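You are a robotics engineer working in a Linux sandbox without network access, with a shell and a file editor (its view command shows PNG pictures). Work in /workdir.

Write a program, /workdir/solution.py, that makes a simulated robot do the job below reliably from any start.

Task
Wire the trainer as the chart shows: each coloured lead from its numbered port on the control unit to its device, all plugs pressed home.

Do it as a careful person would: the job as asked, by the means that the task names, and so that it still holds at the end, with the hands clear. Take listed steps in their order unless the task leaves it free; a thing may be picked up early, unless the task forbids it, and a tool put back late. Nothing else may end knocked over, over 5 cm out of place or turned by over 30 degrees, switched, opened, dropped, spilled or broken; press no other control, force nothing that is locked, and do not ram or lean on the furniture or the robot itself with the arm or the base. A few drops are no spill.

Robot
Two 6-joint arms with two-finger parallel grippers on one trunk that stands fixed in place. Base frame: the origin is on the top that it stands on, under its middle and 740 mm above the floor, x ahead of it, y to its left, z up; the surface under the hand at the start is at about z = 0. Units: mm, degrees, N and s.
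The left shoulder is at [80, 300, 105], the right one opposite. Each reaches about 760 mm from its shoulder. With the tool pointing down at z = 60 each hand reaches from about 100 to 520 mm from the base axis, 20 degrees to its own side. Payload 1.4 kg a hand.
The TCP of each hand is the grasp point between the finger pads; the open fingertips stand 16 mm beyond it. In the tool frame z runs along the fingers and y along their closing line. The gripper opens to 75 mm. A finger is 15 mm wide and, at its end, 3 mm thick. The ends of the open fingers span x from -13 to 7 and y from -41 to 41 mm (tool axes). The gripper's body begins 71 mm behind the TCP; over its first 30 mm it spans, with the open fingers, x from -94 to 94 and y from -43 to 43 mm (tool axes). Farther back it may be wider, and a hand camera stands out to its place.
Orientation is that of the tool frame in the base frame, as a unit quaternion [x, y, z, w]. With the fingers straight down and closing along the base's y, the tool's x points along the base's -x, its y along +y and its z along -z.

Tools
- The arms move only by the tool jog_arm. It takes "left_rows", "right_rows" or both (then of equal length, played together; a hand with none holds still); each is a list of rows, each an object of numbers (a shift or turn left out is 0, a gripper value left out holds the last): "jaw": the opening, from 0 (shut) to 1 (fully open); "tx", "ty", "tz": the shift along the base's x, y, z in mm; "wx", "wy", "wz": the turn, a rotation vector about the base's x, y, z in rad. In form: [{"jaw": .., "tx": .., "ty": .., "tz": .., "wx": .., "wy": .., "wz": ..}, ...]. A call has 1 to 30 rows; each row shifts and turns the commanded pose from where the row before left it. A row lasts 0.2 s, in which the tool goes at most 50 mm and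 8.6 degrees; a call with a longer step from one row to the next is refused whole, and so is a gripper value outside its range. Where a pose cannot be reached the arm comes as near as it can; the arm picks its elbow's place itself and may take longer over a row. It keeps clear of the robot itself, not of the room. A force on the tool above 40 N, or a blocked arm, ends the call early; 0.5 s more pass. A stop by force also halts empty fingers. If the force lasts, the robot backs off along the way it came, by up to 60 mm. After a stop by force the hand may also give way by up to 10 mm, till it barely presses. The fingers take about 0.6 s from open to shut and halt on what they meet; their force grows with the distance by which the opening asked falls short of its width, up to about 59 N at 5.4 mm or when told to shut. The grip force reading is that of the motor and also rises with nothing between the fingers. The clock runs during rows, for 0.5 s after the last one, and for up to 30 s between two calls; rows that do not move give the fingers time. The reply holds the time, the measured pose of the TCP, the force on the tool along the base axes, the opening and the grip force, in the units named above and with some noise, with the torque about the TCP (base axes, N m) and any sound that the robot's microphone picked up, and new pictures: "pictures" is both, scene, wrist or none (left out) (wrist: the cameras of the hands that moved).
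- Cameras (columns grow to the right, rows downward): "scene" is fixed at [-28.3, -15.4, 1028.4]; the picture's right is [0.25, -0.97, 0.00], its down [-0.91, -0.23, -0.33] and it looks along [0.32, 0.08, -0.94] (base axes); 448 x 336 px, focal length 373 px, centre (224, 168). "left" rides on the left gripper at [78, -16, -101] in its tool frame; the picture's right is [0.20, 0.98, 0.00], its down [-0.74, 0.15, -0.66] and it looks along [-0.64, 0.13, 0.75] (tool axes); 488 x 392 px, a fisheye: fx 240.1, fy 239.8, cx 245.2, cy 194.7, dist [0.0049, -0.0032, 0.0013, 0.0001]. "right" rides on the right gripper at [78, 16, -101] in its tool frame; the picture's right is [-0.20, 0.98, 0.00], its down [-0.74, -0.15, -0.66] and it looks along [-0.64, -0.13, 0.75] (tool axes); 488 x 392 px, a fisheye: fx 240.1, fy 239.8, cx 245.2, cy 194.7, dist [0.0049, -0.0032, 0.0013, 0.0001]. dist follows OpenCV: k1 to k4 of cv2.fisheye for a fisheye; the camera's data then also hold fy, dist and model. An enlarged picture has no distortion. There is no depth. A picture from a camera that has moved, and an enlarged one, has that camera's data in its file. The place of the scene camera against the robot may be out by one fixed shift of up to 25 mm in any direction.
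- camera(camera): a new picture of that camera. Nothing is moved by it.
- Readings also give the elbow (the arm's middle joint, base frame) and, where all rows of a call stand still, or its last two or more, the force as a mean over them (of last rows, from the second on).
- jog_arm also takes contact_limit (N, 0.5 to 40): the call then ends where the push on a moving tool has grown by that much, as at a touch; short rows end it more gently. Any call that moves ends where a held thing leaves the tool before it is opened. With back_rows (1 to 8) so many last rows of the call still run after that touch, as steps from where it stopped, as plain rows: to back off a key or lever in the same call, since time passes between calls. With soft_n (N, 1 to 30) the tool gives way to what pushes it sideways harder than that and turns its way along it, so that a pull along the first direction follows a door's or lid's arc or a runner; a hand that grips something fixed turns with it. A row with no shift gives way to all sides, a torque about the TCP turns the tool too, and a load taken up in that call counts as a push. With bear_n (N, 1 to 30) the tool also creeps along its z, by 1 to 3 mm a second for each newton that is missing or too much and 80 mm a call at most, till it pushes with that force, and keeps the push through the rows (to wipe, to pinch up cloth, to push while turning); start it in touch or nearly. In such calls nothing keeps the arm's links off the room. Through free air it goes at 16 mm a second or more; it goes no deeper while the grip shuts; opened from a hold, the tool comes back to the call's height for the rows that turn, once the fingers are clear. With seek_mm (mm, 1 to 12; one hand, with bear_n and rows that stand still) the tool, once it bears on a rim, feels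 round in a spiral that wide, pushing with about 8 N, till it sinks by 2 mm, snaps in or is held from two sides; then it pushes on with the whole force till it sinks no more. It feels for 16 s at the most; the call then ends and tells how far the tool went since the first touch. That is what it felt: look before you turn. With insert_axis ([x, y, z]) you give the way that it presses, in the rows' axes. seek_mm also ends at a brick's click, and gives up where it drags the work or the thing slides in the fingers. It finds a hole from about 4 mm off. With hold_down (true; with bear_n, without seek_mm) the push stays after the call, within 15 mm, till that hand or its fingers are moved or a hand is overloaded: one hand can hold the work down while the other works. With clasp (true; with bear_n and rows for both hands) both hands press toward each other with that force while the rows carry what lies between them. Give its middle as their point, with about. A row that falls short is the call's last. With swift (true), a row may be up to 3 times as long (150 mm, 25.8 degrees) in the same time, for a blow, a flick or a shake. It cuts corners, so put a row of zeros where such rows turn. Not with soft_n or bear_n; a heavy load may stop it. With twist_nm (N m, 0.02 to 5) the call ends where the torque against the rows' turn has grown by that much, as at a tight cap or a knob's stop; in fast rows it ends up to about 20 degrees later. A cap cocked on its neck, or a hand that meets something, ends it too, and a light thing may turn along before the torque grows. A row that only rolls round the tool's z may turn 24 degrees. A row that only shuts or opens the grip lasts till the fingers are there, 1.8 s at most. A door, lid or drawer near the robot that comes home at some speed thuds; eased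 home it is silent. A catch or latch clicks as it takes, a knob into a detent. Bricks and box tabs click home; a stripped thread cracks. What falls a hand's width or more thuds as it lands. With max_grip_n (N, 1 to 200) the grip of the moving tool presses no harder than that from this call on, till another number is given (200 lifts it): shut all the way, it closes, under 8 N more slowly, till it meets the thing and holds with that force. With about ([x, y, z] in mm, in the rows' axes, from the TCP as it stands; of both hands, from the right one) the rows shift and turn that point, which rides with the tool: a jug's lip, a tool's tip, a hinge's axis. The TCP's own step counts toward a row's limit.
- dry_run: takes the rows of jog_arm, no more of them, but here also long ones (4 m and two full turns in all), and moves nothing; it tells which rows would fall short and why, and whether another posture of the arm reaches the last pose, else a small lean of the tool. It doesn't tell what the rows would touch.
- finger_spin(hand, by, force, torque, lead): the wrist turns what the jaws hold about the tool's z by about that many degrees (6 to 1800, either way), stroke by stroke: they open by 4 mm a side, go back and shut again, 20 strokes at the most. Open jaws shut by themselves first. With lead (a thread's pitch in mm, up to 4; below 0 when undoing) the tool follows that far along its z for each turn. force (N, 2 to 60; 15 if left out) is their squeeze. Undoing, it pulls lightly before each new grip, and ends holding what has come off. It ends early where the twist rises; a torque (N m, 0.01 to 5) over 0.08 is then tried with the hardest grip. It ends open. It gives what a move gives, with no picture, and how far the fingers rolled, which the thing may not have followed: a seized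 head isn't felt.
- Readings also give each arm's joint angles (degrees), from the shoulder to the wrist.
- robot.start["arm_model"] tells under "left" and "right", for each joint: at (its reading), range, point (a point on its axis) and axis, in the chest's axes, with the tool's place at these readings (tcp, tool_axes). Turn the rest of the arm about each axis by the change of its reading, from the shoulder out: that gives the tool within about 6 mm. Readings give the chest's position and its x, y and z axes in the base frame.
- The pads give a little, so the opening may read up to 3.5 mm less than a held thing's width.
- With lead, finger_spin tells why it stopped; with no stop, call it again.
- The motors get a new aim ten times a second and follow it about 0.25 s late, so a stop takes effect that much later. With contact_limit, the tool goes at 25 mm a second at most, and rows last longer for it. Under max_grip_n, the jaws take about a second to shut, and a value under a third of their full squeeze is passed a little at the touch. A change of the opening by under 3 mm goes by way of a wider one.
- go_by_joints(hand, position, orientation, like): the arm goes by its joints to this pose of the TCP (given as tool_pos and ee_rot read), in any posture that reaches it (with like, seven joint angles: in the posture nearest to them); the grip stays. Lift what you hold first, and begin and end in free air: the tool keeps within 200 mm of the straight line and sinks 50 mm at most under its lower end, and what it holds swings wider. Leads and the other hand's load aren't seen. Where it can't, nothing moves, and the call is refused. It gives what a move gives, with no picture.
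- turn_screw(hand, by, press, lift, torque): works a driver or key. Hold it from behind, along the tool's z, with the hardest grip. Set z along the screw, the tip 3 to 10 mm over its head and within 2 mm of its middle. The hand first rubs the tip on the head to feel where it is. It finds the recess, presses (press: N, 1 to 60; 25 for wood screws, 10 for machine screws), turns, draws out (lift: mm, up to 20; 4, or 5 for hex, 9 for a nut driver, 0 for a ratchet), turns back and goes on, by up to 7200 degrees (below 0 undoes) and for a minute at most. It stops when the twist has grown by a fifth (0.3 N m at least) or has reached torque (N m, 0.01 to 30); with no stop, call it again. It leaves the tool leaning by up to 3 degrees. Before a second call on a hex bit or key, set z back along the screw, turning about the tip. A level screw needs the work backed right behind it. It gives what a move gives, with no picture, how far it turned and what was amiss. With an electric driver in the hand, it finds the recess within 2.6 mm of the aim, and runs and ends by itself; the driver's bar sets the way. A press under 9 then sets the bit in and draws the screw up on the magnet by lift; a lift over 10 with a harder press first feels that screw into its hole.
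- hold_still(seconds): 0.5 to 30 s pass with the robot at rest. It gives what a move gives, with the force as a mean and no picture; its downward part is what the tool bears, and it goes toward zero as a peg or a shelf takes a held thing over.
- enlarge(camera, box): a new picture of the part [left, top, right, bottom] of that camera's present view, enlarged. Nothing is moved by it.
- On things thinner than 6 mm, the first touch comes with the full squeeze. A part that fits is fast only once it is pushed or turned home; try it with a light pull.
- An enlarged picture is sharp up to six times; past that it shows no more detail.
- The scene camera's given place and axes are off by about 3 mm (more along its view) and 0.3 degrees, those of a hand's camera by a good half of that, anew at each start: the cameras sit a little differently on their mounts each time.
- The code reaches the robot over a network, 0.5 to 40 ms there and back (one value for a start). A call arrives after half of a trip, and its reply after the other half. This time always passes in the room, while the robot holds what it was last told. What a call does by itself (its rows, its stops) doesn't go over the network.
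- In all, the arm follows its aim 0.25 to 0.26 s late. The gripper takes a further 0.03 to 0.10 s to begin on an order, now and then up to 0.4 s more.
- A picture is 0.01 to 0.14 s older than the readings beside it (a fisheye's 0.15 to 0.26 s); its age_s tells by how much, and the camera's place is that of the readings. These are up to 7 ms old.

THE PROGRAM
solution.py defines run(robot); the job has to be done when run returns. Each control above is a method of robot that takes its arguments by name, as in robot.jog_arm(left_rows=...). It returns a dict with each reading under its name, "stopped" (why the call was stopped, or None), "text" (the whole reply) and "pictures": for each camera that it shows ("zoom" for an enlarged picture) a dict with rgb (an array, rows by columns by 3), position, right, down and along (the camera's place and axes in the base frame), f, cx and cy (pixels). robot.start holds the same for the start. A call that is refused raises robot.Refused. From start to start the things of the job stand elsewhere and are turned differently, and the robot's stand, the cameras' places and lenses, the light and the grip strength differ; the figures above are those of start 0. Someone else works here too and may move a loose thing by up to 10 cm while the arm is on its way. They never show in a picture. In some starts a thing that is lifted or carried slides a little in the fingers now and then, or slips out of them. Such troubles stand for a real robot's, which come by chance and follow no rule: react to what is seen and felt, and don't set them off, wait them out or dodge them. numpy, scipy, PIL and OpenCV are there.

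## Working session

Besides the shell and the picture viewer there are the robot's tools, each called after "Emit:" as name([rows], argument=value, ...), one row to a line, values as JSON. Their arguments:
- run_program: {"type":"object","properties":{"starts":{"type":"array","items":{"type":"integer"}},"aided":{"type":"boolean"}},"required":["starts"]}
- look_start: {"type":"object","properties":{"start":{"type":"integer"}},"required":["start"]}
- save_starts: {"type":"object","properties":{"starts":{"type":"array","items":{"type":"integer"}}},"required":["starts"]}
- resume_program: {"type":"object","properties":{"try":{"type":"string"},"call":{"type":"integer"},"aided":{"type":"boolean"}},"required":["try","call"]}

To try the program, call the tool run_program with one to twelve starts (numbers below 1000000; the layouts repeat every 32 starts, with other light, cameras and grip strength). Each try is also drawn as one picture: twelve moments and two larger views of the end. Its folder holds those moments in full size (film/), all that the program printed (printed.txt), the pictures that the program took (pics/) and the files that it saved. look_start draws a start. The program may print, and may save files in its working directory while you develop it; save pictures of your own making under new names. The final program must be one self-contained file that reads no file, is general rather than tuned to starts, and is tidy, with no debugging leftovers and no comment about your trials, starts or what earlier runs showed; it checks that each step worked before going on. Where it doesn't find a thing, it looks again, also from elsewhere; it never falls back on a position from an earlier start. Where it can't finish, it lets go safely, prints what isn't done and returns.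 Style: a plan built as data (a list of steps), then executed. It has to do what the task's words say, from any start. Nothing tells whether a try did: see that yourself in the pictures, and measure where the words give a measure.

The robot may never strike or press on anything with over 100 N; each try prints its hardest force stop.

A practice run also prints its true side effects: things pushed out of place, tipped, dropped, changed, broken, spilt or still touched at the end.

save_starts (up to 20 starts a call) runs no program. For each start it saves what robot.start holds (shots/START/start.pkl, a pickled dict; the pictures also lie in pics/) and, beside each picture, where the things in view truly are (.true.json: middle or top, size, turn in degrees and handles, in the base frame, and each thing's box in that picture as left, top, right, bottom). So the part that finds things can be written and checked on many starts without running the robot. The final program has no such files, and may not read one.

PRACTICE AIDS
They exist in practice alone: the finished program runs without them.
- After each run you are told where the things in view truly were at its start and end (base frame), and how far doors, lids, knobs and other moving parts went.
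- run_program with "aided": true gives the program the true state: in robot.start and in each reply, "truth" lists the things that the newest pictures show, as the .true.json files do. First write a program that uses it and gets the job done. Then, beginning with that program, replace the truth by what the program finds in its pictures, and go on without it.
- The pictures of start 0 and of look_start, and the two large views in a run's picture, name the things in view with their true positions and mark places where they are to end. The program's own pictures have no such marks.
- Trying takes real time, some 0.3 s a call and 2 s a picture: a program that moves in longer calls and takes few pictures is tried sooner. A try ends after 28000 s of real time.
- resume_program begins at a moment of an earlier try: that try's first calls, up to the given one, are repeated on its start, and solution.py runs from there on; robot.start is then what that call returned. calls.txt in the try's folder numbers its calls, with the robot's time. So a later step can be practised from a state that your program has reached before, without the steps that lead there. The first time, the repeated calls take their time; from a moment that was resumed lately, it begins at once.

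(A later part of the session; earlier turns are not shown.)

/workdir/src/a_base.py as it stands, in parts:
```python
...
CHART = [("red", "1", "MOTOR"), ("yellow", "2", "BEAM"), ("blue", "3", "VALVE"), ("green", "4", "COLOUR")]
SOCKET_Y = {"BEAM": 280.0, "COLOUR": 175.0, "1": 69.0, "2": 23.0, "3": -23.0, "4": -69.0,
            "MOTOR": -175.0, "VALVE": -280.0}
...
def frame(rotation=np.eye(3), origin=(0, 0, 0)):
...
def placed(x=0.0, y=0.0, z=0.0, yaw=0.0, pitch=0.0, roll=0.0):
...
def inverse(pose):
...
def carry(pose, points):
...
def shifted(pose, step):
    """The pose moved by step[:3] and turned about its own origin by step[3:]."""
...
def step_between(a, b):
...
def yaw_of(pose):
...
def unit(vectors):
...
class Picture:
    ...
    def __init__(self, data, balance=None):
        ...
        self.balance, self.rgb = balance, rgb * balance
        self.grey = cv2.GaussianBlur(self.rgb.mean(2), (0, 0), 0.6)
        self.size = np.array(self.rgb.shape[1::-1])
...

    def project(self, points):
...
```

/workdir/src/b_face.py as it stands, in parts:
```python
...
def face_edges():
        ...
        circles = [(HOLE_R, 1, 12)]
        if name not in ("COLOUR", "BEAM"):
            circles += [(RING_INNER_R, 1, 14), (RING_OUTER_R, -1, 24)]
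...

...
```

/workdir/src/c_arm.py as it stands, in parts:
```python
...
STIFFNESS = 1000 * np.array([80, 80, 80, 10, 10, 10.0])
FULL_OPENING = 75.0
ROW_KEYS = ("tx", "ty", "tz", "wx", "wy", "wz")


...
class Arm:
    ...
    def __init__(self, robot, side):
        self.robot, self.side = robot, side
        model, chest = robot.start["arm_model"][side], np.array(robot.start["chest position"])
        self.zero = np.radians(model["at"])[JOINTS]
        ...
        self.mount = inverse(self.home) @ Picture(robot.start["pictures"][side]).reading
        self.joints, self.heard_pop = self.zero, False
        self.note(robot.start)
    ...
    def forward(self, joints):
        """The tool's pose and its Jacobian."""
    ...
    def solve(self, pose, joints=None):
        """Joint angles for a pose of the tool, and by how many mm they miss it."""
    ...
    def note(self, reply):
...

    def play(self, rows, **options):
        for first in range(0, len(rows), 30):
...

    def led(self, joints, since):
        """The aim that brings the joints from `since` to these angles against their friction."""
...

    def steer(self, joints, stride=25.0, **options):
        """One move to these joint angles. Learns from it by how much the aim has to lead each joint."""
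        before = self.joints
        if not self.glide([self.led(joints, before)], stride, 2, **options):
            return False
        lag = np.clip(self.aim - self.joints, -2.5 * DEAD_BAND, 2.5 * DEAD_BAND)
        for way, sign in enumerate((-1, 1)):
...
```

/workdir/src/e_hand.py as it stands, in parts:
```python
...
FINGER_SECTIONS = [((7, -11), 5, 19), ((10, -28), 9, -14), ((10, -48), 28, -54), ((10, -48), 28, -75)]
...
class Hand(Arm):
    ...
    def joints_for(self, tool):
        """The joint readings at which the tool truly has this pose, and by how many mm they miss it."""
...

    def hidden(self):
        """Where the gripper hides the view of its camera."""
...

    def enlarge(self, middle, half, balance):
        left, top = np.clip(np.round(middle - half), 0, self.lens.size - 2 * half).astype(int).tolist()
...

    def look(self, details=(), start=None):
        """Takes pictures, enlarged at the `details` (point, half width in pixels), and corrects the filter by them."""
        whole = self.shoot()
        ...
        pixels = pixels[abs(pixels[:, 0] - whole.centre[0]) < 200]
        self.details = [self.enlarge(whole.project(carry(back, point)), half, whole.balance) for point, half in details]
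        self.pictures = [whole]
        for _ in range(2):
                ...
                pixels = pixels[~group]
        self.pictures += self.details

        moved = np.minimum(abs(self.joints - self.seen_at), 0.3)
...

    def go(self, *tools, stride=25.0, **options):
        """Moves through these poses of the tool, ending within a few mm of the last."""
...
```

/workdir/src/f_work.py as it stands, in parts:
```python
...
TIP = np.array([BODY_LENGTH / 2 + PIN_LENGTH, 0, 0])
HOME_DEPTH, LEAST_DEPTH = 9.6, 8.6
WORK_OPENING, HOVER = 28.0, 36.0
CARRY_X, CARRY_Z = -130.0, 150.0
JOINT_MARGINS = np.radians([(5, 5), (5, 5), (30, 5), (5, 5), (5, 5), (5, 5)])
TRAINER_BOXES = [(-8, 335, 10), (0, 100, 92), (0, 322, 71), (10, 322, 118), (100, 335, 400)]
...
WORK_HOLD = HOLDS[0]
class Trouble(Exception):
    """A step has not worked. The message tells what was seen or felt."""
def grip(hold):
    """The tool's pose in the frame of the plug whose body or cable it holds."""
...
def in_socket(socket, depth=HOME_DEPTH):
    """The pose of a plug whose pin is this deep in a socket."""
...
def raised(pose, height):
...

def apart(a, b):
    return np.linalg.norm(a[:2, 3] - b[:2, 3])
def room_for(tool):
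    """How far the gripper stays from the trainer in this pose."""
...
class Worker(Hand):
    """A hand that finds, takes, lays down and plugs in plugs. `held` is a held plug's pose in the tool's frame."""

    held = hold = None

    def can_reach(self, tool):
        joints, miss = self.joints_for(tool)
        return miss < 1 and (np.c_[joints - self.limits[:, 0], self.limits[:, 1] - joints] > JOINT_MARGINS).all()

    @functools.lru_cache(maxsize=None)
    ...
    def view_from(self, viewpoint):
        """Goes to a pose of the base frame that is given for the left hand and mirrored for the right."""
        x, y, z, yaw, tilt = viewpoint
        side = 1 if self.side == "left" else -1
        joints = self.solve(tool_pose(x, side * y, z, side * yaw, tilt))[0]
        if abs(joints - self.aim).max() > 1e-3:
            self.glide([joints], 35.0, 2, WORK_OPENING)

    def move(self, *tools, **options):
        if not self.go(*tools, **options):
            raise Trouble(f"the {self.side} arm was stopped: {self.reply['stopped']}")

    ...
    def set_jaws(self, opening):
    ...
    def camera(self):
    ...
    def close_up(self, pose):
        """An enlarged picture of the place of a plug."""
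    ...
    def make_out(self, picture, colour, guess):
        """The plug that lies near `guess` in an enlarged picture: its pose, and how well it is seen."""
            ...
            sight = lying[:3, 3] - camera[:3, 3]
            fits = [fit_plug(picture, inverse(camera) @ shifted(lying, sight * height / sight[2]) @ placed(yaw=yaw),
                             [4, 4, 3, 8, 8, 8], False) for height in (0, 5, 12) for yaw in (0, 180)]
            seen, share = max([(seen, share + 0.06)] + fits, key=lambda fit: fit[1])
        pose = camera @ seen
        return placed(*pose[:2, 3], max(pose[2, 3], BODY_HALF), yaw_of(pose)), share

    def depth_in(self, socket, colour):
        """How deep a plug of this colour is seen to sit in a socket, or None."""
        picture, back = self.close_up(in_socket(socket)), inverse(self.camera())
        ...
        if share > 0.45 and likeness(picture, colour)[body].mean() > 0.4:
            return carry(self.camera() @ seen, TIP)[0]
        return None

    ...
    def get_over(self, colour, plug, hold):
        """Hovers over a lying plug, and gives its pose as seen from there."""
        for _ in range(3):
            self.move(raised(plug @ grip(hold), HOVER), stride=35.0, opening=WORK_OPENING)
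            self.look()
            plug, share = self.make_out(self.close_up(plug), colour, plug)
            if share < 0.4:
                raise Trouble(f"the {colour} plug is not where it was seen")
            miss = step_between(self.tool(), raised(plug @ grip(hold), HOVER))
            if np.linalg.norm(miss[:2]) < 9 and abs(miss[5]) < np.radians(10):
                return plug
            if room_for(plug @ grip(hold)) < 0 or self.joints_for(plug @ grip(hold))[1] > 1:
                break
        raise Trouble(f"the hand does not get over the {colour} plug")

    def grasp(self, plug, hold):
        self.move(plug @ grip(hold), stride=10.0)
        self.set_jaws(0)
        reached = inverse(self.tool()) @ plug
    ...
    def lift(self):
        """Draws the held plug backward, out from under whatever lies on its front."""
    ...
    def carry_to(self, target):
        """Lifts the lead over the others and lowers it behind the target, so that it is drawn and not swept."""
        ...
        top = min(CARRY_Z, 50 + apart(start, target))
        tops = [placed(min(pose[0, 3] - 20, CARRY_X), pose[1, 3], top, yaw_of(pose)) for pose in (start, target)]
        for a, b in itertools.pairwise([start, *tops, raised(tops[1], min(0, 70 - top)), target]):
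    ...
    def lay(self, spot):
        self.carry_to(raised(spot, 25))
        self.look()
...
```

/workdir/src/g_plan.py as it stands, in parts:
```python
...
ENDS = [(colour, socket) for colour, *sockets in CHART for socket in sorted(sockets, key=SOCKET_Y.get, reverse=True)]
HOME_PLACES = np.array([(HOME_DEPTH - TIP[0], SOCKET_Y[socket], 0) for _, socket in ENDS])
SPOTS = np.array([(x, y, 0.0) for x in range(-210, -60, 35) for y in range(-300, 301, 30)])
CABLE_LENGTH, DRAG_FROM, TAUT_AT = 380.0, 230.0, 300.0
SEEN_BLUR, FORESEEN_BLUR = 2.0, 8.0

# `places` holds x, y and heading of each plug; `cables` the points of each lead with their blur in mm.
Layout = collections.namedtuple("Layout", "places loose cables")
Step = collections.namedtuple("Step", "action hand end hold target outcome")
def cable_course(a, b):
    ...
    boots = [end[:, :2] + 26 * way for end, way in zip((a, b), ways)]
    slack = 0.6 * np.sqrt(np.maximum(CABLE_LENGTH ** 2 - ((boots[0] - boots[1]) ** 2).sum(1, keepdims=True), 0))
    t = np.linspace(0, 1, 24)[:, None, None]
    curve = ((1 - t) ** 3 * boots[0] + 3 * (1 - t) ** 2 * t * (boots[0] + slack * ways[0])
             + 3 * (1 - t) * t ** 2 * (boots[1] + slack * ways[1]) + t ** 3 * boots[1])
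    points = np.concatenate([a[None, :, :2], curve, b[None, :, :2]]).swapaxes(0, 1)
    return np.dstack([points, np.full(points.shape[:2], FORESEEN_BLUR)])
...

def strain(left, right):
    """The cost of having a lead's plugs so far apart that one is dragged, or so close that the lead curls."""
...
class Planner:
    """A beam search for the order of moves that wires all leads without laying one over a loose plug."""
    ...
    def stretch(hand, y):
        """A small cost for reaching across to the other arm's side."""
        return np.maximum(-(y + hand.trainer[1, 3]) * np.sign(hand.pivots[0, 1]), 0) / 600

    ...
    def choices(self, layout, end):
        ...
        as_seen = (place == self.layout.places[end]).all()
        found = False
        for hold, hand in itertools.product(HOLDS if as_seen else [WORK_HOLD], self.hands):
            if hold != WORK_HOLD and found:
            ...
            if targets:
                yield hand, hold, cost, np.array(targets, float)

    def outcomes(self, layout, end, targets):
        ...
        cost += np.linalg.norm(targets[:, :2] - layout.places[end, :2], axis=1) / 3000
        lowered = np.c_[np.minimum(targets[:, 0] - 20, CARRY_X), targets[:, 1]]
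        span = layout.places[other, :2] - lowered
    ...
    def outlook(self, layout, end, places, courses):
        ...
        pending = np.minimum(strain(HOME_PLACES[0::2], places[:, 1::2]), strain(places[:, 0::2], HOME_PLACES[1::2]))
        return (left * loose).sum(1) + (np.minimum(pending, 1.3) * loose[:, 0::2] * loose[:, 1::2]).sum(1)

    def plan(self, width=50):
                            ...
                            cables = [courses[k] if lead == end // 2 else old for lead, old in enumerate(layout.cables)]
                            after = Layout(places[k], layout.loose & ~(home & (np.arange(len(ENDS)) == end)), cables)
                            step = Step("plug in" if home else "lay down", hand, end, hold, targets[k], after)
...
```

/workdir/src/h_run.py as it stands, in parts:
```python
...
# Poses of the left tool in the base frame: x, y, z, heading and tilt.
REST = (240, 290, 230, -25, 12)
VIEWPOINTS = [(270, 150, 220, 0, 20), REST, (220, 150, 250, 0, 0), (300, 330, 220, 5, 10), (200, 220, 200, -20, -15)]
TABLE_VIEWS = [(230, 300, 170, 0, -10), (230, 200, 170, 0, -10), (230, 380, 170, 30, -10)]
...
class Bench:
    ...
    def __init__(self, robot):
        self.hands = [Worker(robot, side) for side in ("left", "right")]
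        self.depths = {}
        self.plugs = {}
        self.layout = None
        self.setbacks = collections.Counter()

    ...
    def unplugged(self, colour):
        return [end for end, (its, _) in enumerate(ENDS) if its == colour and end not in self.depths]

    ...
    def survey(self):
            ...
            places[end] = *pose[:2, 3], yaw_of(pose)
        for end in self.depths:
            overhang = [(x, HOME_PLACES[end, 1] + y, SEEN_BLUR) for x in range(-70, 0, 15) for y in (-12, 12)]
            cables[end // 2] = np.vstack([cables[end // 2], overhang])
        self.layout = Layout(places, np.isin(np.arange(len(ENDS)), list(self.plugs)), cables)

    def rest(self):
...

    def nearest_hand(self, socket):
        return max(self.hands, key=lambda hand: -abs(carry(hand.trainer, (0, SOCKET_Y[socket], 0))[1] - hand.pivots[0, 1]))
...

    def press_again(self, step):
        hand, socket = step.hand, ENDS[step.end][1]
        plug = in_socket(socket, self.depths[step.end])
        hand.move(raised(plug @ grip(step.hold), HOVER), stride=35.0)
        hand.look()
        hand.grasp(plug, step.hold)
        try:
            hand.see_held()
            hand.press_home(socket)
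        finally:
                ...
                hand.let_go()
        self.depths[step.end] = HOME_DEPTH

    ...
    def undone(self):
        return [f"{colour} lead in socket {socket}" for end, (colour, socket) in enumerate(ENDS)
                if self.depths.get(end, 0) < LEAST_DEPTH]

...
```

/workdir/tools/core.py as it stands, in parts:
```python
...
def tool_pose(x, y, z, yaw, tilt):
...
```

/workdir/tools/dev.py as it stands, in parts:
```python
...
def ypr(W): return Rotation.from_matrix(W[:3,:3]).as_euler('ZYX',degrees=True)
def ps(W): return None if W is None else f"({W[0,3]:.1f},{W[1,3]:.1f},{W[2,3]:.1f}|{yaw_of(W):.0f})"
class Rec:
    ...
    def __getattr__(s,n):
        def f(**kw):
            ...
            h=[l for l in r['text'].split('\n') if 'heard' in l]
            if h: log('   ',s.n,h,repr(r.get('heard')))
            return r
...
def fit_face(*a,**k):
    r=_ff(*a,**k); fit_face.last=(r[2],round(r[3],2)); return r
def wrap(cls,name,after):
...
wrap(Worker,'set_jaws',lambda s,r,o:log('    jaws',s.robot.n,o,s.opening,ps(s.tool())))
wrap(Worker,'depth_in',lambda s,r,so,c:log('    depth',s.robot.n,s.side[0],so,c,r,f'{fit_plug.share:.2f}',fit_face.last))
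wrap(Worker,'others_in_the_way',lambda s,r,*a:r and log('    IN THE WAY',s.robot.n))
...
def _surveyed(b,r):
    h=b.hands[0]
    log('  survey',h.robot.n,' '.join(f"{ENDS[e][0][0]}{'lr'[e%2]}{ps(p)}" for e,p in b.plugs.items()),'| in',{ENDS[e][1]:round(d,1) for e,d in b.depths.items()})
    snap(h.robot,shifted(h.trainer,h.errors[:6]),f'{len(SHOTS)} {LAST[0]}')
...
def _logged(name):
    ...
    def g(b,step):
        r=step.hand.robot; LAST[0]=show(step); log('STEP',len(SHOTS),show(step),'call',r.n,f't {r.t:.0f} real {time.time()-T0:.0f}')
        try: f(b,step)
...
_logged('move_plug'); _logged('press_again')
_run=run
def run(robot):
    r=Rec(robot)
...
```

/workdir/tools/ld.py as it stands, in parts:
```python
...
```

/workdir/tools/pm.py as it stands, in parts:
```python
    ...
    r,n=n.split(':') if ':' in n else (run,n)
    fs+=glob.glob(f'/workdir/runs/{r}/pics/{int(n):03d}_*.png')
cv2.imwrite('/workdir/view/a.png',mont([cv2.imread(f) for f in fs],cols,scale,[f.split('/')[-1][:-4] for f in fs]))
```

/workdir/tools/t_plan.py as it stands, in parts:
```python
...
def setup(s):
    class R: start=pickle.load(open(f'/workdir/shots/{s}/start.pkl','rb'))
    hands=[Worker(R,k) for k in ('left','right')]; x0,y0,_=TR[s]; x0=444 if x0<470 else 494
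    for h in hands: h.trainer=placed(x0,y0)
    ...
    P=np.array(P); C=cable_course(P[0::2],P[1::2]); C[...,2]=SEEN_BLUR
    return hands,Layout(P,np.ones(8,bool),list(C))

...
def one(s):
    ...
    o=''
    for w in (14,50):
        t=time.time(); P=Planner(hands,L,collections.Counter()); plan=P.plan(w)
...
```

View /workdir/view/a.png

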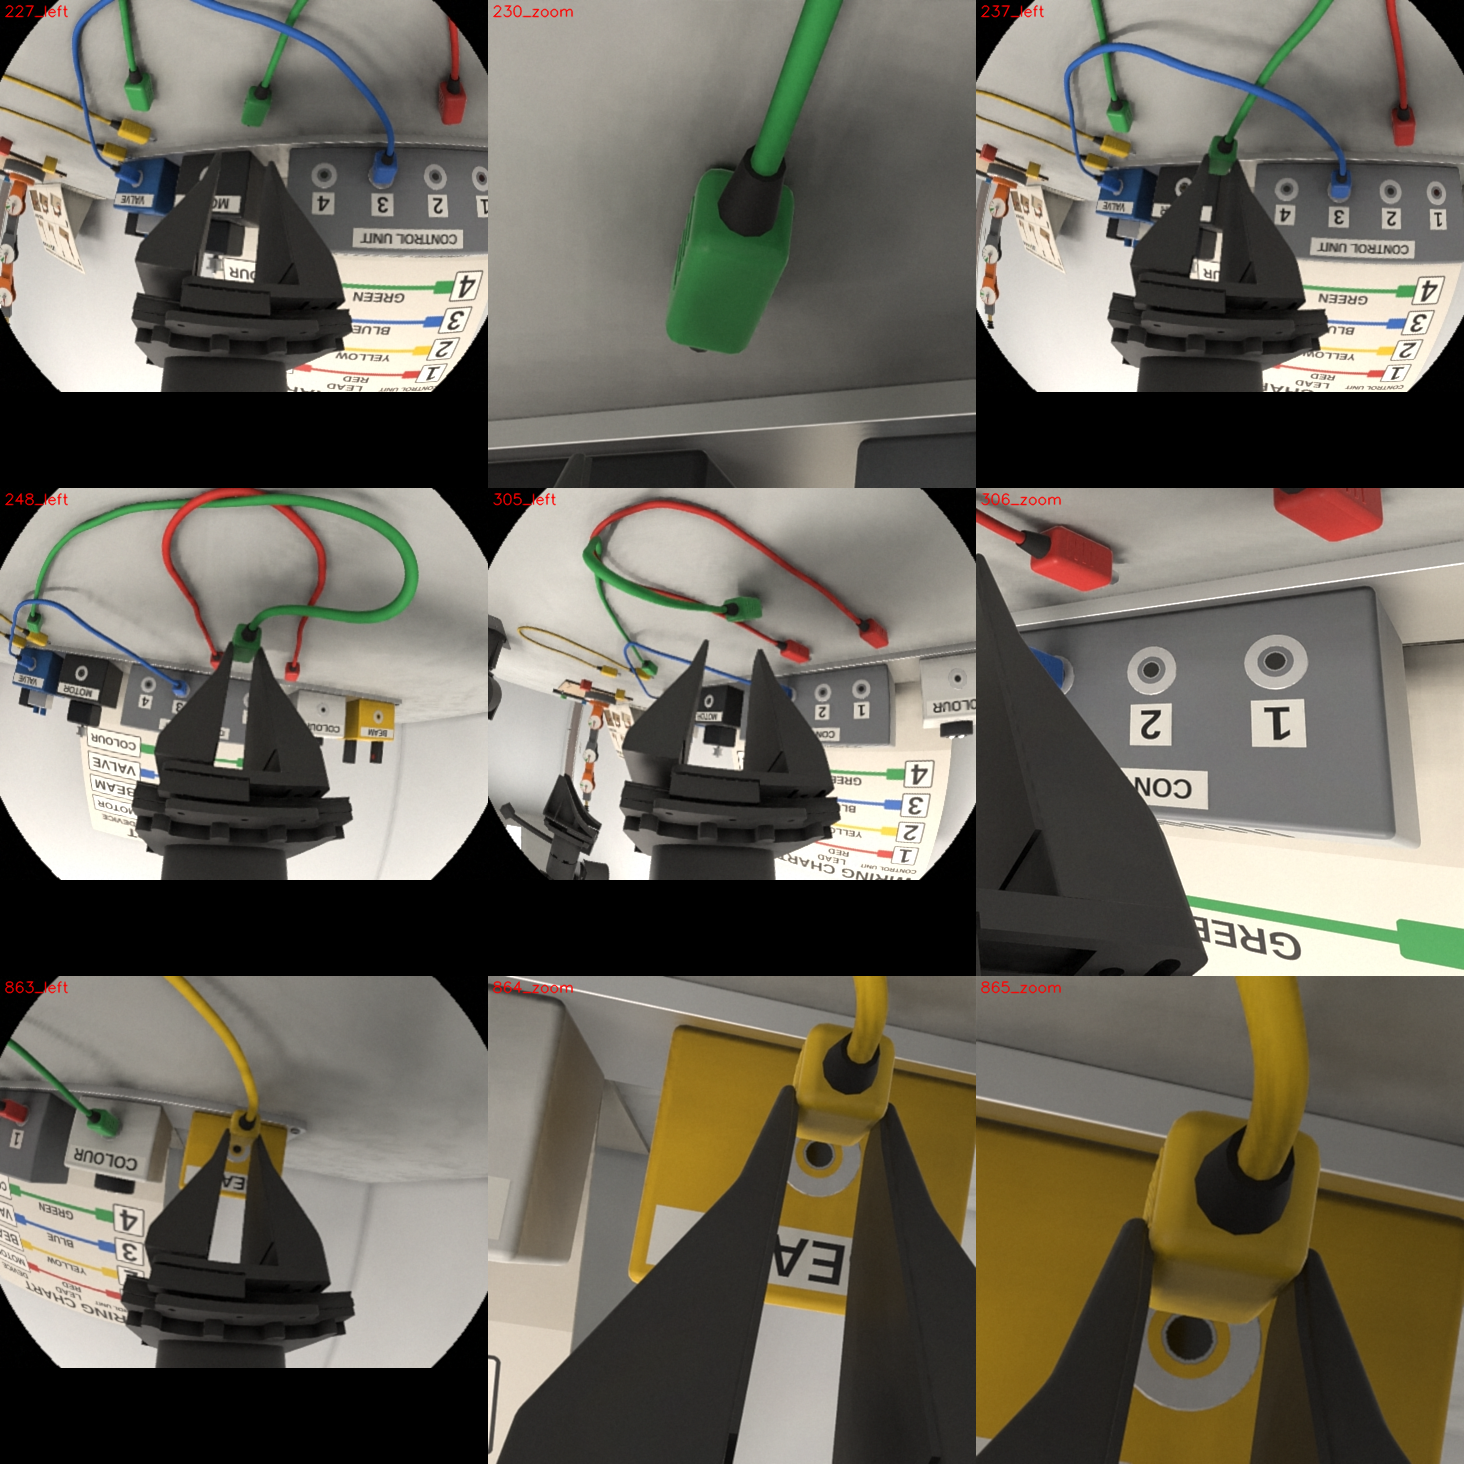

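```bash
cd /workdir/tools
python3 - <<'E'
exec(open('t_dry.py').read().split("def dist")[0])
from scipy.optimize import least_squares
np.set_printoptions(precision=1,suppress=True,linewidth=200)
def d1(q,T):
    P=T[:,:3,:3]@q[:3]+T[:,:3,3]
    return np.linalg.norm(np.c_[np.maximum(P[:,0]-q[3],0),np.maximum(abs(P[:,1]-300)-q[4],0),np.maximum(P[:,2]-q[5],0)],axis=1)-q[6]
def d2(q,T):
    P=T[:,:3,:3]@q[:3]+T[:,:3,3]
    return np.linalg.norm(np.c_[P[:,0]-q[3],P[:,1]-300,np.maximum(P[:,2]-q[5],0)],axis=1)-q[6]
for f in (d1,d2):
    q0=np.array([90,-16,-101,70,10,80,60.])
    r=least_squares(lambda q:np.r_[f(q,Bd),np.minimum(f(q,Free),0),(q-q0)*0.03],q0,loss='soft_l1',f_scale=2)
    print(r.x,np.sort(f(r.x,Bd)),np.sort(f(r.x,Free))[:8], f(r.x,np.array([tool_pose(280,284,50,-18,35),tool_pose(274,285,53,-18,35)])))
E
```

```text
[114.9 -20.2 -94.8   8.  -13.7  57.1 122.5] [-20.6 -15.  -12.1 -11.7  -9.5  -8.2  -7.9  -7.1  -6.   -5.2  -3.6  -3.1  -3.   -2.7  -2.6  -2.5  -2.2  -2.1  -1.9  -1.6  -0.9  -0.4  -0.3  -0.3  -0.1   0.1   0.1   0.5   0.6   0.7   0.7   0.7   1.
   1.1   1.1   1.1   1.2   1.5   1.6   1.7   2.5   2.7   2.8   3.4   3.7   4.7   4.9   5.    5.2   5.6   5.9   7.4  11.2  15.   20.5] [-1.5 -1.3  0.8  0.9  1.   3.   3.5  3.5] [ 4.4 -1.1]
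[114.1 -21.3 -93.9  27.7  10.   62.8 100.6] [-19.2 -14.1 -12.7 -11.4  -9.4  -9.1  -7.2  -6.6  -6.5  -5.5  -3.4  -3.2  -3.   -2.8  -2.6  -1.5  -1.4  -1.3  -1.2  -0.9  -0.7  -0.5  -0.4  -0.4  -0.4  -0.1  -0.    0.1   0.3   0.4   0.7   0.7   0.7
   0.8   1.    1.2   1.5   1.6   1.8   1.9   2.9   3.    3.8   3.9   4.2   4.3   4.3   4.9   5.6   5.9   9.3   9.4  13.   13.9  21.5] [-3.4 -1.4  0.1  0.4  0.8  1.4  3.7  4. ] [ 5.4 -0.4]
```

```bash
cd /workdir && python3 - <<'E'
import re
def sub(f,a,b,n=1):
    s=open(f).read(); assert s.count(a)>=1,(f,a); open(f,'w').write(s.replace(a,b) if n==0 else s.replace(a,b,n))
sub('src/a_base.py',"cv2.GaussianBlur(self.rgb.mean(2), (0, 0), 0.6)","cv2.GaussianBlur(0.7 * self.rgb.mean(2) + 0.3 * self.rgb.min(2), (0, 0), 0.6)")
sub('src/b_face.py','if name not in ("COLOUR", "BEAM"):','if name != "COLOUR":')
# arm
sub('src/c_arm.py','FULL_OPENING = 75.0\n','FULL_OPENING = 75.0\nFOOT_X, FOOT_TOP, FOOT_RADIUS = 28.0, 63.0, 109.0\n')
sub('src/c_arm.py',"        self.robot, self.side = robot, side\n","        self.robot, self.side, self.sign = robot, side, 1 if side == \"left\" else -1\n")
sub('src/c_arm.py',"self.joints, self.heard_pop = self.zero, False","self.joints, self.heard_pop, self.astray = self.zero, False, False")
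s=open('src/c_arm.py').read()
i=s.index("    def play(self"); j=s.index("    def led(self")
s=s[:i]+'''    def off_foot(self, pose, margin=0):
        """The shift that keeps the back of the hand's camera off the arm's own foot."""
        back = carry(pose, (114, -21 * self.sign, -94))
        away = back - (FOOT_X, self.pivots[0, 1], min(back[2], FOOT_TOP))
        return unit(away) * max(FOOT_RADIUS + margin - np.linalg.norm(away), 0)

    def play(self, rows, **options):
        """Plays rows. After one that falls short the aim is only roughly known, which `astray` tells."""
        for first in range(0, len(rows), 30):
            self.note(self.robot.jog_arm(**{self.side + "_rows": rows[first:first + 30]}, **options))
            short = "out of reach" in self.reply["text"]
            if self.reply["stopped"] or short:
                self.aim, self.astray = self.motors, short
                return False
        return True

    def glide(self, aims, stride=25.0, rest=2, opening=None):
        """Moves the aim in straight lines through the poses of these joint angles, `stride` mm a row."""
        def divided(poses, length):
            for start, end in itertools.pairwise(poses):
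                step = step_between(start, end)
                count = int(max(np.linalg.norm(step[:3]), 240 * np.linalg.norm(step[3:])) / length) + 1
                yield from (shifted(start, step * part / count) for part in range(1, count + 1))
        now, *goals = [self.forward(aim)[0] for aim in [self.aim, *aims]]
        clear = [shifted(pose, self.off_foot(pose)) for pose in divided([now] + goals, stride)]
        poses = [now, *divided([now] + clear, 35.5)]
        rows = [dict(zip(ROW_KEYS, step_between(a, b).tolist())) for a, b in itertools.pairwise(poses)]
        if opening is not None:
            rows[0]["jaw"] = opening / FULL_OPENING
        self.aim = self.solve(poses[-1], aims[-1])[0] if self.off_foot(goals[-1]).any() else aims[-1]
        return self.play(rows + [{"tx": 0.0}] * rest)

    def swing(self, joints):
        """Goes to these joint angles through free air, by the robot's own way where the straight one fails."""
        if not self.glide([joints], 35.0) or self.astray:
            pose = self.forward(joints)[0]
            self.note(self.robot.go_by_joints(hand=self.side, position=pose[:3, 3].tolist(),
                                              orientation=Rotation.from_matrix(pose[:3, :3]).as_quat().tolist(),
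                                              like=np.degrees(np.insert(joints, 2, 0)).tolist()))
            self.aim, self.astray = self.motors if self.reply["stopped"] else joints, False

'''+s[j:]
s=s.replace("def steer(self, joints, stride=25.0, **options):","def steer(self, joints, stride=25.0, opening=None):").replace("stride, 2, **options)","stride, 2, opening)")
s=s.replace("        lag = np.clip(","        lag = np.clip(")
open('src/c_arm.py','w').write(s)
# hand
s=open('src/e_hand.py').read()
i=s.index("    def hidden(self"); j=s.index("    def enlarge(self")
s=s[:i]+'''    def obstacles(self):
        """The corners of convex things that stand before the camera, in the tool's frame."""
        fingers = [[(x, side * (self.opening / 2 + y), z) for xs, thick, z in FINGER_SECTIONS[k:k + 2]
                    for x in xs for y in (-2, thick)] for side in (-1, 1) for k in range(3)]
        return fingers + [list(itertools.product((8, -90), (-48, 48), (-60, -130)))]

    def hidden(self):
        """A mask of what these obstacles hide."""
        mask = np.zeros(self.lens.grey.shape, np.float32)
        for corners in map(np.array, self.obstacles()):
            pixels = self.lens.project(carry(inverse(self.mount), (corners[:, None] + corners).reshape(-1, 3) / 2))
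            cv2.fillConvexPoly(mask, cv2.convexHull(pixels.astype(np.int32)), 1)
        return mask

'''+s[j:]
s=s.replace('''    def look(self, details=(), start=None):
        """Takes pictures, enlarged at the `details` (point, half width in pixels), and corrects the filter by them."""''','''    def look(self, start=None):
        """Takes pictures, enlarged where most of the trainer's face shows, and corrects the filter by them."""''')
s=s.replace("        self.details = [self.enlarge(whole.project(carry(back, point)), half, whole.balance) for point, half in details]\n","").replace("        self.pictures += self.details\n","")
i=s.index("    def go(self")
s=s[:i]+'''    def go(self, *tools, stride=25.0, opening=None):
        """Moves through these poses of the tool, ending within a few mm of the last."""
        aims = [self.joints_for(tool)[0] for tool in tools]
        if len(aims) > 1 and not self.glide(aims[:-1], stride, 0, opening):
            return False
        return self.steer(aims[-1], stride, opening)

    def settle(self, tool, tolerance):
        """Adds to the aim what the joints still lack for this pose of the tool."""
        for _ in range(2):
            if np.linalg.norm(self.tool()[:3, 3] - tool[:3, 3]) > tolerance:
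                self.glide([self.aim + self.joints_for(tool)[0] - self.joints], 6.0)
'''
open('src/e_hand.py','w').write(s)
# work
f='src/f_work.py'
sub(f,'''    held = hold = None

    def can_reach(self, tool):
        joints, miss = self.joints_for(tool)
        return miss < 1 and (np.c_[joints - self.limits[:, 0], self.limits[:, 1] - joints] > JOINT_MARGINS).all()
''','''    def __init__(self, robot, side, depths):
        self.held = self.hold = None
        self.depths = depths
        super().__init__(robot, side)

    def obstacles(self):
        plugs = [inverse(self.tool()) @ in_socket(socket) for socket in self.depths]
        plugs += [] if self.held is None else [self.held]
        return super().obstacles() + [carry(plug, PLUG_BOX) for plug in plugs if (inverse(self.mount) @ plug)[2, 3] > 30]

    def can_reach(self, tool):
        joints, miss = self.joints_for(tool)
        pose = self.forward(joints)[0]
        return (miss < 1 and (np.c_[joints - self.limits[:, 0], self.limits[:, 1] - joints] > JOINT_MARGINS).all()
                and (self.sign * carry(pose, [(0, 0, 0), (0, 0, -186)])[:, 1] > -REACH_ACROSS).all()
                and not self.off_foot(pose, 4).any())
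''')
sub(f,"CARRY_X, CARRY_Z = -130.0, 150.0\n","CARRY_Z, REACH_ACROSS = 150.0, 150.0\nPLUG_BOX = list(itertools.product((-26, 17), (-9.5, 9.5), (-9.5, 9.5)))\n")
sub(f,'''        side = 1 if self.side == "left" else -1
        joints = self.solve(tool_pose(x, side * y, z, side * yaw, tilt))[0]
        if abs(joints - self.aim).max() > 1e-3:
            self.glide([joints], 35.0, 2, WORK_OPENING)
''','''        joints = self.solve(tool_pose(x, self.sign * y, z, self.sign * yaw, tilt))[0]
        if abs(self.opening - WORK_OPENING) > 4:
            self.set_jaws(WORK_OPENING)
        if abs(joints - self.aim).max() > 1e-3:
            self.swing(joints)
''')
sub(f,'''was stopped: {self.reply['stopped']}")''','''was stopped: {self.reply['stopped'] or 'out of reach'}")''')
sub(f,'''def apart(a, b):''','''def upright(plug):
    """A lying plug's pose as the fingers take it: square to the table, and following its slope as far as they can."""
    pitch = np.clip(-np.degrees(np.arcsin(plug[2, 0])), -6, 30)
    return placed(*plug[:2, 3], max(plug[2, 3], BODY_HALF), yaw_of(plug), pitch)


def behind(x):
    """Where a plug that lies at x, or is to end there, is raised or lowered."""
    return np.clip(x - 55, -215, -130)


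def apart(a, b):''')
sub(f,'''            fits = [fit_plug(picture, inverse(camera) @ shifted(lying, sight * height / sight[2]) @ placed(yaw=yaw),
                             [4, 4, 3, 8, 8, 8], False) for height in (0, 5, 12) for yaw in (0, 180)]
            seen, share = max([(seen, share + 0.06)] + fits, key=lambda fit: fit[1])
        pose = camera @ seen
        return placed(*pose[:2, 3], max(pose[2, 3], BODY_HALF), yaw_of(pose)), share
''','''            starts = [shifted(lying, sight * height / sight[2]) @ placed(yaw=yaw, pitch=pitch)
                      for height, pitch in ((0, 0), (5, 0), (9, 30)) for yaw in (0, 180)]
            fits = [fit_plug(picture, inverse(camera) @ start, [4, 4, 3, 12, 10, 8], False) for start in starts + [guess]]
            seen, share = max([(seen, share + 0.06)] + fits, key=lambda fit: fit[1])
        return camera @ seen, share
''')
sub(f,'''        for _ in range(3):
            self.move(raised(plug @ grip(hold), HOVER), stride=35.0, opening=WORK_OPENING)
            self.look()
            plug, share = self.make_out(self.close_up(plug), colour, plug)
            if share < 0.4:
                raise Trouble(f"the {colour} plug is not where it was seen")
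            miss = step_between(self.tool(), raised(plug @ grip(hold), HOVER))
            if np.linalg.norm(miss[:2]) < 9 and abs(miss[5]) < np.radians(10):
                return plug
            if room_for(plug @ grip(hold)) < 0 or self.joints_for(plug @ grip(hold))[1] > 1:
                break
''','''        for _ in range(3):
            self.move(raised(upright(plug) @ grip(hold), HOVER), stride=35.0)
            self.look()
            plug, share = self.make_out(self.close_up(plug), colour, plug)
            if share < 0.4:
                raise Trouble(f"the {colour} plug is not where it was seen")
            tool = upright(plug) @ grip(hold)
            if room_for(tool) < 0 or self.joints_for(tool)[1] > 1:
                break
            miss = step_between(self.tool(), tool)
            if np.linalg.norm(miss[:2]) < 11 and abs(miss[5]) < np.radians(10):
                return upright(plug)
''')
sub(f,'''        self.move(plug @ grip(hold), stride=10.0)
        self.set_jaws(0)''','''        self.move(raised(plug @ grip(hold), 20), plug @ grip(hold), stride=10.0)
        self.settle(plug @ grip(hold), 2.5)
        self.set_jaws(0)''')
sub(f,'''        tops = [placed(min(pose[0, 3] - 20, CARRY_X), pose[1, 3], top, yaw_of(pose)) for pose in (start, target)]''','''        tops = [placed(x, pose[1, 3], top, yaw_of(pose))
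                for x, pose in ((behind(start[0, 3] + 45), start), (behind(target[0, 3]), target))]''')
sub(f,"self.carry_to(raised(spot, 25))","self.carry_to(raised(spot @ placed(-15), 22))")
# plan
f='src/g_plan.py'
sub(f,"for x in range(-210, -60, 35)","for x in range(-175, -60, 35)")
sub(f,'''# `places` holds x, y and heading of each plug; `cables` the points of each lead with their blur in mm.
Layout = collections.namedtuple("Layout", "places loose cables")''','''# `places` holds x, y and heading of each plug, `cables` the points of each lead with their blur in mm,
# and `levels` rises with the time at which each lead was last laid over the others.
Layout = collections.namedtuple("Layout", "places loose cables levels")''')
sub(f,'''    slack = 0.6 * np.sqrt(np.maximum(CABLE_LENGTH ** 2 - ((boots[0] - boots[1]) ** 2).sum(1, keepdims=True), 0))
    t = np.linspace(0, 1, 24)[:, None, None]
    curve = ((1 - t) ** 3 * boots[0] + 3 * (1 - t) ** 2 * t * (boots[0] + slack * ways[0])
             + 3 * (1 - t) * t ** 2 * (boots[1] + slack * ways[1]) + t ** 3 * boots[1])
''','''    gap = np.linalg.norm(boots[1] - boots[0], axis=1, keepdims=True)
    slack = 0.6 * np.sqrt(np.maximum(CABLE_LENGTH ** 2 - gap ** 2, 0))
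    inward = 0.36 * np.clip((gap - 90) / 150, 0, 1) * (boots[1] - boots[0])
    t = np.linspace(0, 1, 24)[:, None, None]
    curve = ((1 - t) ** 3 * boots[0] + 3 * (1 - t) ** 2 * t * (boots[0] + slack * ways[0] + inward)
             + 3 * (1 - t) * t ** 2 * (boots[1] + slack * ways[1] - inward) + t ** 3 * boots[1])
''')
sub(f,'''def strain(left''','''def tangling(places, loose, lower, upper, cable, covering):
    """The cost of lifting one lead from under another, which drags that along, and hooks it if their plugs alternate."""
    gaps = np.linalg.norm(cable[..., :, None, :2] - covering[..., None, :, :2], axis=-1)
    sides = places[..., 2 * lower:2 * lower + 2, 1, None] - places[..., None, 2 * upper:2 * upper + 2, 1]
    alternate = np.sign(sides).prod((-1, -2)) < 0
    return (gaps.min((-1, -2), initial=99) < 12) * (0.5 + 0.5 * loose[..., 2 * upper:2 * upper + 2].any(-1) + alternate)


def strain(left''')
sub(f,"        return np.maximum(-(y + hand.trainer[1, 3]) * np.sign(hand.pivots[0, 1]), 0) / 600","        return np.maximum(-(y + hand.trainer[1, 3]) * hand.sign, 0) / 600")
sub(f,'''        found = False
''','''        lead, found = end // 2, False
        buried = sum(tangling(layout.places, layout.loose, lead, other, layout.cables[lead], layout.cables[other])
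                     for other in np.flatnonzero(layout.levels > layout.levels[lead]))
''')
sub(f,"yield hand, hold, cost, np.array(targets, float)","yield hand, hold, cost + buried, np.array(targets, float)")
sub(f,'''        lowered = np.c_[np.minimum(targets[:, 0] - 20, CARRY_X), targets[:, 1]]''','''        cost += 0.3 * (targets[:, 0] < -150)
        lowered = np.c_[behind(targets[:, 0]), targets[:, 1]]''')
sub(f,'''        return (left * loose).sum(1) + (np.minimum(pending, 1.3) * loose[:, 0::2] * loose[:, 1::2]).sum(1)''','''        buried = sum(tangling(places, loose, lead, end // 2, cable, courses)
                     for lead, cable in enumerate(layout.cables) if lead != end // 2 and layout.loose[2 * lead:][:2].any())
        return ((left * loose).sum(1) + (np.minimum(pending, 1.3) * loose[:, 0::2] * loose[:, 1::2]).sum(1)
                + buried * np.where(loose[:, end] | loose[:, end ^ 1], 0.2, 1))''')
sub(f,'''                            after = Layout(places[k], layout.loose & ~(home & (np.arange(len(ENDS)) == end)), cables)''','''                            after = Layout(places[k], layout.loose & ~(home & (np.arange(len(ENDS)) == end)), cables,
                                           on_top(layout.levels, end))''')
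sub(f,'''def tangling(''','''def on_top(levels, end):
    return np.where(np.arange(len(CHART)) == end // 2, levels.max() + 1, levels)


def tangling(''')
# run
f='src/h_run.py'
sub(f,"REST = (240, 290, 230, -25, 12)\n","REST, PARK = (240, 290, 230, -25, 12), (190, 390, 300, 10, 0)\n")
sub(f,'''        self.hands = [Worker(robot, side) for side in ("left", "right")]
        self.depths = {}
        self.plugs = {}
        self.layout = None
''','''        self.depths, self.plugs, self.layout = {}, {}, None
        self.hands = [Worker(robot, side, self.depths) for side in ("left", "right")]
        self.levels = np.zeros(len(CHART))
''')
sub(f,"[end for end, (its, _) in enumerate(ENDS) if its == colour and end not in self.depths]","[end for end, (its, socket) in enumerate(ENDS) if its == colour and socket not in self.depths]")
sub(f,'''        for end in self.depths:
            overhang = [(x, HOME_PLACES[end, 1] + y, SEEN_BLUR) for x in range(-70, 0, 15) for y in (-12, 12)]
            cables[end // 2] = np.vstack([cables[end // 2], overhang])
        self.layout = Layout(places, np.isin(np.arange(len(ENDS)), list(self.plugs)), cables)
''','''        for end, (_, socket) in enumerate(ENDS):
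            if socket in self.depths:
                overhang = [(x, SOCKET_Y[socket] + y, SEEN_BLUR) for x in range(-70, 0, 15) for y in (-12, 12)]
                cables[end // 2] = np.vstack([cables[end // 2], overhang])
        self.layout = Layout(places, np.isin(np.arange(len(ENDS)), list(self.plugs)), cables, self.levels)
''')
s=open(f).read()
i=s.index("    def nearest_hand"); j=s.index("    def press_again")
s=s[:i]+'''    def make_room(self, hand):
        for other in self.hands:
            if other is not hand:
                other.view_from(PARK)

    def nearest_hand(self, y):
        return min(self.hands, key=lambda hand: abs(carry(hand.trainer, (0, y, 0))[1] - hand.pivots[0, 1]))

    def inspect(self):
        """Measures from above how deep each plug sits that was plugged in, and forgets those that have come out."""
        seen = dict.fromkeys(self.depths, -np.inf)
        for aside, y in itertools.product((0, 30), (228, 0, -228)):
            group = [(colour, socket) for colour, socket in ENDS
                     if abs(SOCKET_Y[socket] - y) < 100 and seen.get(socket, HOME_DEPTH) < SEATED_DEPTH]
            if group:
                hand = self.nearest_hand(y)
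                self.make_room(hand)
                hand.go(tool_pose(-35 - aside, y + aside, 140, 0, 10), stride=35.0)
                hand.look()
                seen.update({socket: max(seen[socket], hand.depth_in(socket, colour)) for colour, socket in group})
        self.depths.clear()
        self.depths.update({socket: depth for socket, depth in seen.items() if depth > -5})
        for hand in self.hands:
            hand.heard_pop = False
        self.rest()

    def make_plan(self):
        pressing = [Step("press home", self.nearest_hand(SOCKET_Y[socket]), end, WORK_HOLD, HOME_PLACES[end], self.layout)
                    for end, (_, socket) in enumerate(ENDS) if self.depths.get(socket, HOME_DEPTH) < SEATED_DEPTH]
        return pressing + Planner(self.hands, self.layout, self.setbacks).plan()

'''+s[j:]
s=s.replace("in_socket(socket, self.depths[step.end])","in_socket(socket, self.depths[socket])").replace("self.depths[step.end] = HOME_DEPTH","self.depths[socket] = HOME_DEPTH")
s=s.replace('''        hand.grasp(plug, step.hold)
        try:
            hand.lift()''','''        hand.grasp(plug, step.hold)
        self.levels = on_top(self.levels, step.end)
        try:
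            hand.lift()''')
s=s.replace('''            try:
                actions''','''            self.make_room(step.hand)
            try:
                actions''')
s=s.replace('''for end, (colour, socket) in enumerate(ENDS)
                if self.depths.get(end, 0) < LEAST_DEPTH]''','''for colour, socket in ENDS if self.depths.get(socket, 0) < SEATED_DEPTH]''')
open(f,'w').write(s)
f='src/f_work.py'
sub(f,"HOME_DEPTH, LEAST_DEPTH = 9.6, 8.6","HOME_DEPTH, LEAST_DEPTH, SEATED_DEPTH = 9.6, 8.6, 7.5")
sub(f,'''        """How deep a plug of this colour is seen to sit in a socket, or None."""''','''        """How deep a plug of this colour is seen to sit in a socket: minus infinity if it is not there."""''')
sub(f,'''            return carry(self.camera() @ seen, TIP)[0]
        return None''','''            return carry(self.camera() @ seen, TIP)[0]
        return -np.inf''')
f='tools/dev.py'
sub(f,"{ENDS[e][1]:round(d,1) for e,d in b.depths.items()}","' '.join(f'{e}:{d:.1f}' for e,d in b.depths.items())")
sub(f,"s.side[0],so,c,r,f'{fit_plug.share:.2f}',fit_face.last","s.side[0],so,c,f'{r:.1f}',fit_face.last")
sub(f,"fit_face.last=(r[2],round(r[3],2))","fit_face.last=f'F{r[2]}/{r[3]:.2f}'")
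sub(f,"            if h: log('   ',s.n,h,repr(r.get('heard')))","            if h: log('   ',s.n,h)\n            if 'out of reach' in r['text']: log('   SHORT',s.n,[l for l in r['text'].split('\\n') if 'out of reach' in l][0][-110:],r['left_tool_pos'],r['right_tool_pos'])")
sub(f,'''def ps(W): return None if W is None else f"({W[0,3]:.1f},{W[1,3]:.1f},{W[2,3]:.1f}|{yaw_of(W):.0f})"''','''def ps(W): return None if W is None else f"({W[0,3]:.1f},{W[1,3]:.1f},{W[2,3]:.1f}|{yaw_of(W):.0f}"+(f" p{ypr(W)[1]:.0f} r{ypr(W)[2]:.0f})" if 5<abs(ypr(W)[1:]).max()<120 else ")")''')
sub(f,"_run=run\n","""_gr=Worker.grasp
def _grasp(s,plug,hold): log('    grasp',s.robot.n,'pic',NPIC[0],ps(plug@grip(hold))); _gr(s,plug,hold)
Worker.grasp=_grasp
_ex=Bench.execute
def _execute(b,plan):
    if len(SHOTS)>22: raise Trouble('dev limit')
    _ex(b,plan)
Bench.execute=_execute
_run=run
""")
sub(f,"f't {r.t:.0f} real","'pic',NPIC[0],f't {r.t:.0f} real")
f='tools/t_plan.py'
sub(f,"Worker(R,k)","Worker(R,k,{})"); sub(f,"list(C))","list(C),np.zeros(4))"); sub(f,"for w in (14,50)","for w in (50,)")
f='tools/pm.py'
sub(f,"    fs+=glob.glob(f'/workdir/runs/{r}/pics/{int(n):03d}_*.png')","    fs+=[sorted(glob.glob(f'/workdir/runs/{r}/pics/*.png'),key=lambda f:int(f.split('/')[-1].split('_')[0]))[int(n)+2]]")
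E
python3 tools/build.py tools/dev.py && cd tools && timeout 550 python3 t_plan.py 0 1 2 3 4 5 6 7 8 9 10 11 12 13 14 15
```

```text
0 y40 w50 n9 c118.8 t56 L:r1 R:gl(-70,-30) R:g4 R:yl(-105,-120) L:br(-140,-90) R:yl(-70,-120) L:gl(-175,120) R:yr(-70,-270) L:b3
1 y-56 w50 n14 c18.1 t24 L:r1 R:rMO R:g4 L:gCO L:br(-70,120) R:yl(-70,0) R:yr(-105,-90) R:yl(-105,90) L:bl(-140,270) R:y2 R:br(-140,-60) R:b3 L:yBE R:bVA
2 y38 w50 n6 c95.8 t41 L:r1 R:g4 R:yl(-105,-120) L:gCO L:br(-70,0) L:b3
3 y56 w50 n13 c61.3 t28 L:bl(-140,300) R:g4 L:gCO R:rMO L:r1 R:yl(-70,-120) L:br(-105,240)(-42, 0, 0) L:br(-70,0) L:br(-140,-60) L:b3 R:yr(-105,-300) R:yr(-105,-270) R:bVA
4 y-9 w50 n12 c81.0 t38 R:g4 R:rr(-105,-120) L:r1 R:rMO R:yr(-140,-300) R:yl(-175,60) R:y2 L:br(-105,90) L:bl(-70,240) L:br(-70,90) L:bl(-70,210) L:yBE
5 y-98 w50 n11 c15.9 t21 R:rMO R:r1 R:gl(-140,90) R:g4 L:gCO R:br(-140,-60) R:b3 R:yl(-140,60) R:y2 R:bVA L:yBE
6 y83 w50 n12 c17.4 t24 L:rl(-140,180) L:r1 L:g4 L:gCO R:yl(-140,-180) L:rMO L:br(-140,-60) L:b3 L:yl(-140,60) L:y2 L:yBE R:bVA
7 y-23 w50 n15 c83.4 t36 L:rr(-140,30) L:r1 R:g4 L:br(-105,120) R:yl(-105,-180) R:rMO R:yl(-140,60) L:bl(-105,270) L:bl(-105,270) L:bl(-70,270) L:bl(-70,270) L:bl(-70,240) L:bl(-70,210) R:y2 L:yBE
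8 y-106 w50 n12 c59.4 t29 R:r1 R:gr(-70,-120) R:rMO R:yl(-70,0) R:yr(-70,-30) R:yl(-105,120) R:y2 L:bl(-140,270) L:yBE R:gl(-70,120) R:g4 L:gCO
9 y108 w50 n13 c19.9 t40 L:gl(-105,90) L:g4 L:br(-175,-60) L:gCO R:yl(-105,-120) L:rl(-140,210) L:b3 R:bVA L:r1 L:yl(-105,180) L:y2 L:yBE L:rMO
10 y-9 w50 n13 c81.2 t44 L:r1 R:yr(-140,-300) R:g4 L:br(-140,90) R:rr(-105,-120) R:yl(-105,-210) R:rMO R:yl(-175,60) L:br(-70,90) L:bl(-70,240) R:y2 L:bl(-70,210) L:yBE
11 y-16 w50 n9 c76.7 t32 R:g4 L:r1 R:rMO L:gCO R:yl(-105,-90) L:br(-70,0) L:bl(-105,90) R:br(-140,-150) R:b3
12 y-17 w50 n3 c135.2 t53 L:r1 R:yl(-105,120) R:g4
13 y-18 w50 n4 c134.5 t52 R:g4 L:rr(-70,-30) L:r1 L:br(-140,120)
14 y-26 w50 n6 c95.6 t39 R:gl(-70,-30) L:r1 R:g4 L:gCO L:br(-140,-60) L:b3
15 y-90 w50 n14 c19.1 t25 R:g4 R:gCO R:rMO R:r1 L:br(-70,0) R:yl(-70,-270) L:bl(-105,90) R:br(-105,-90) R:b3 R:yr(-105,-300) R:yl(-140,60) R:y2 R:bVA L:yBE
```

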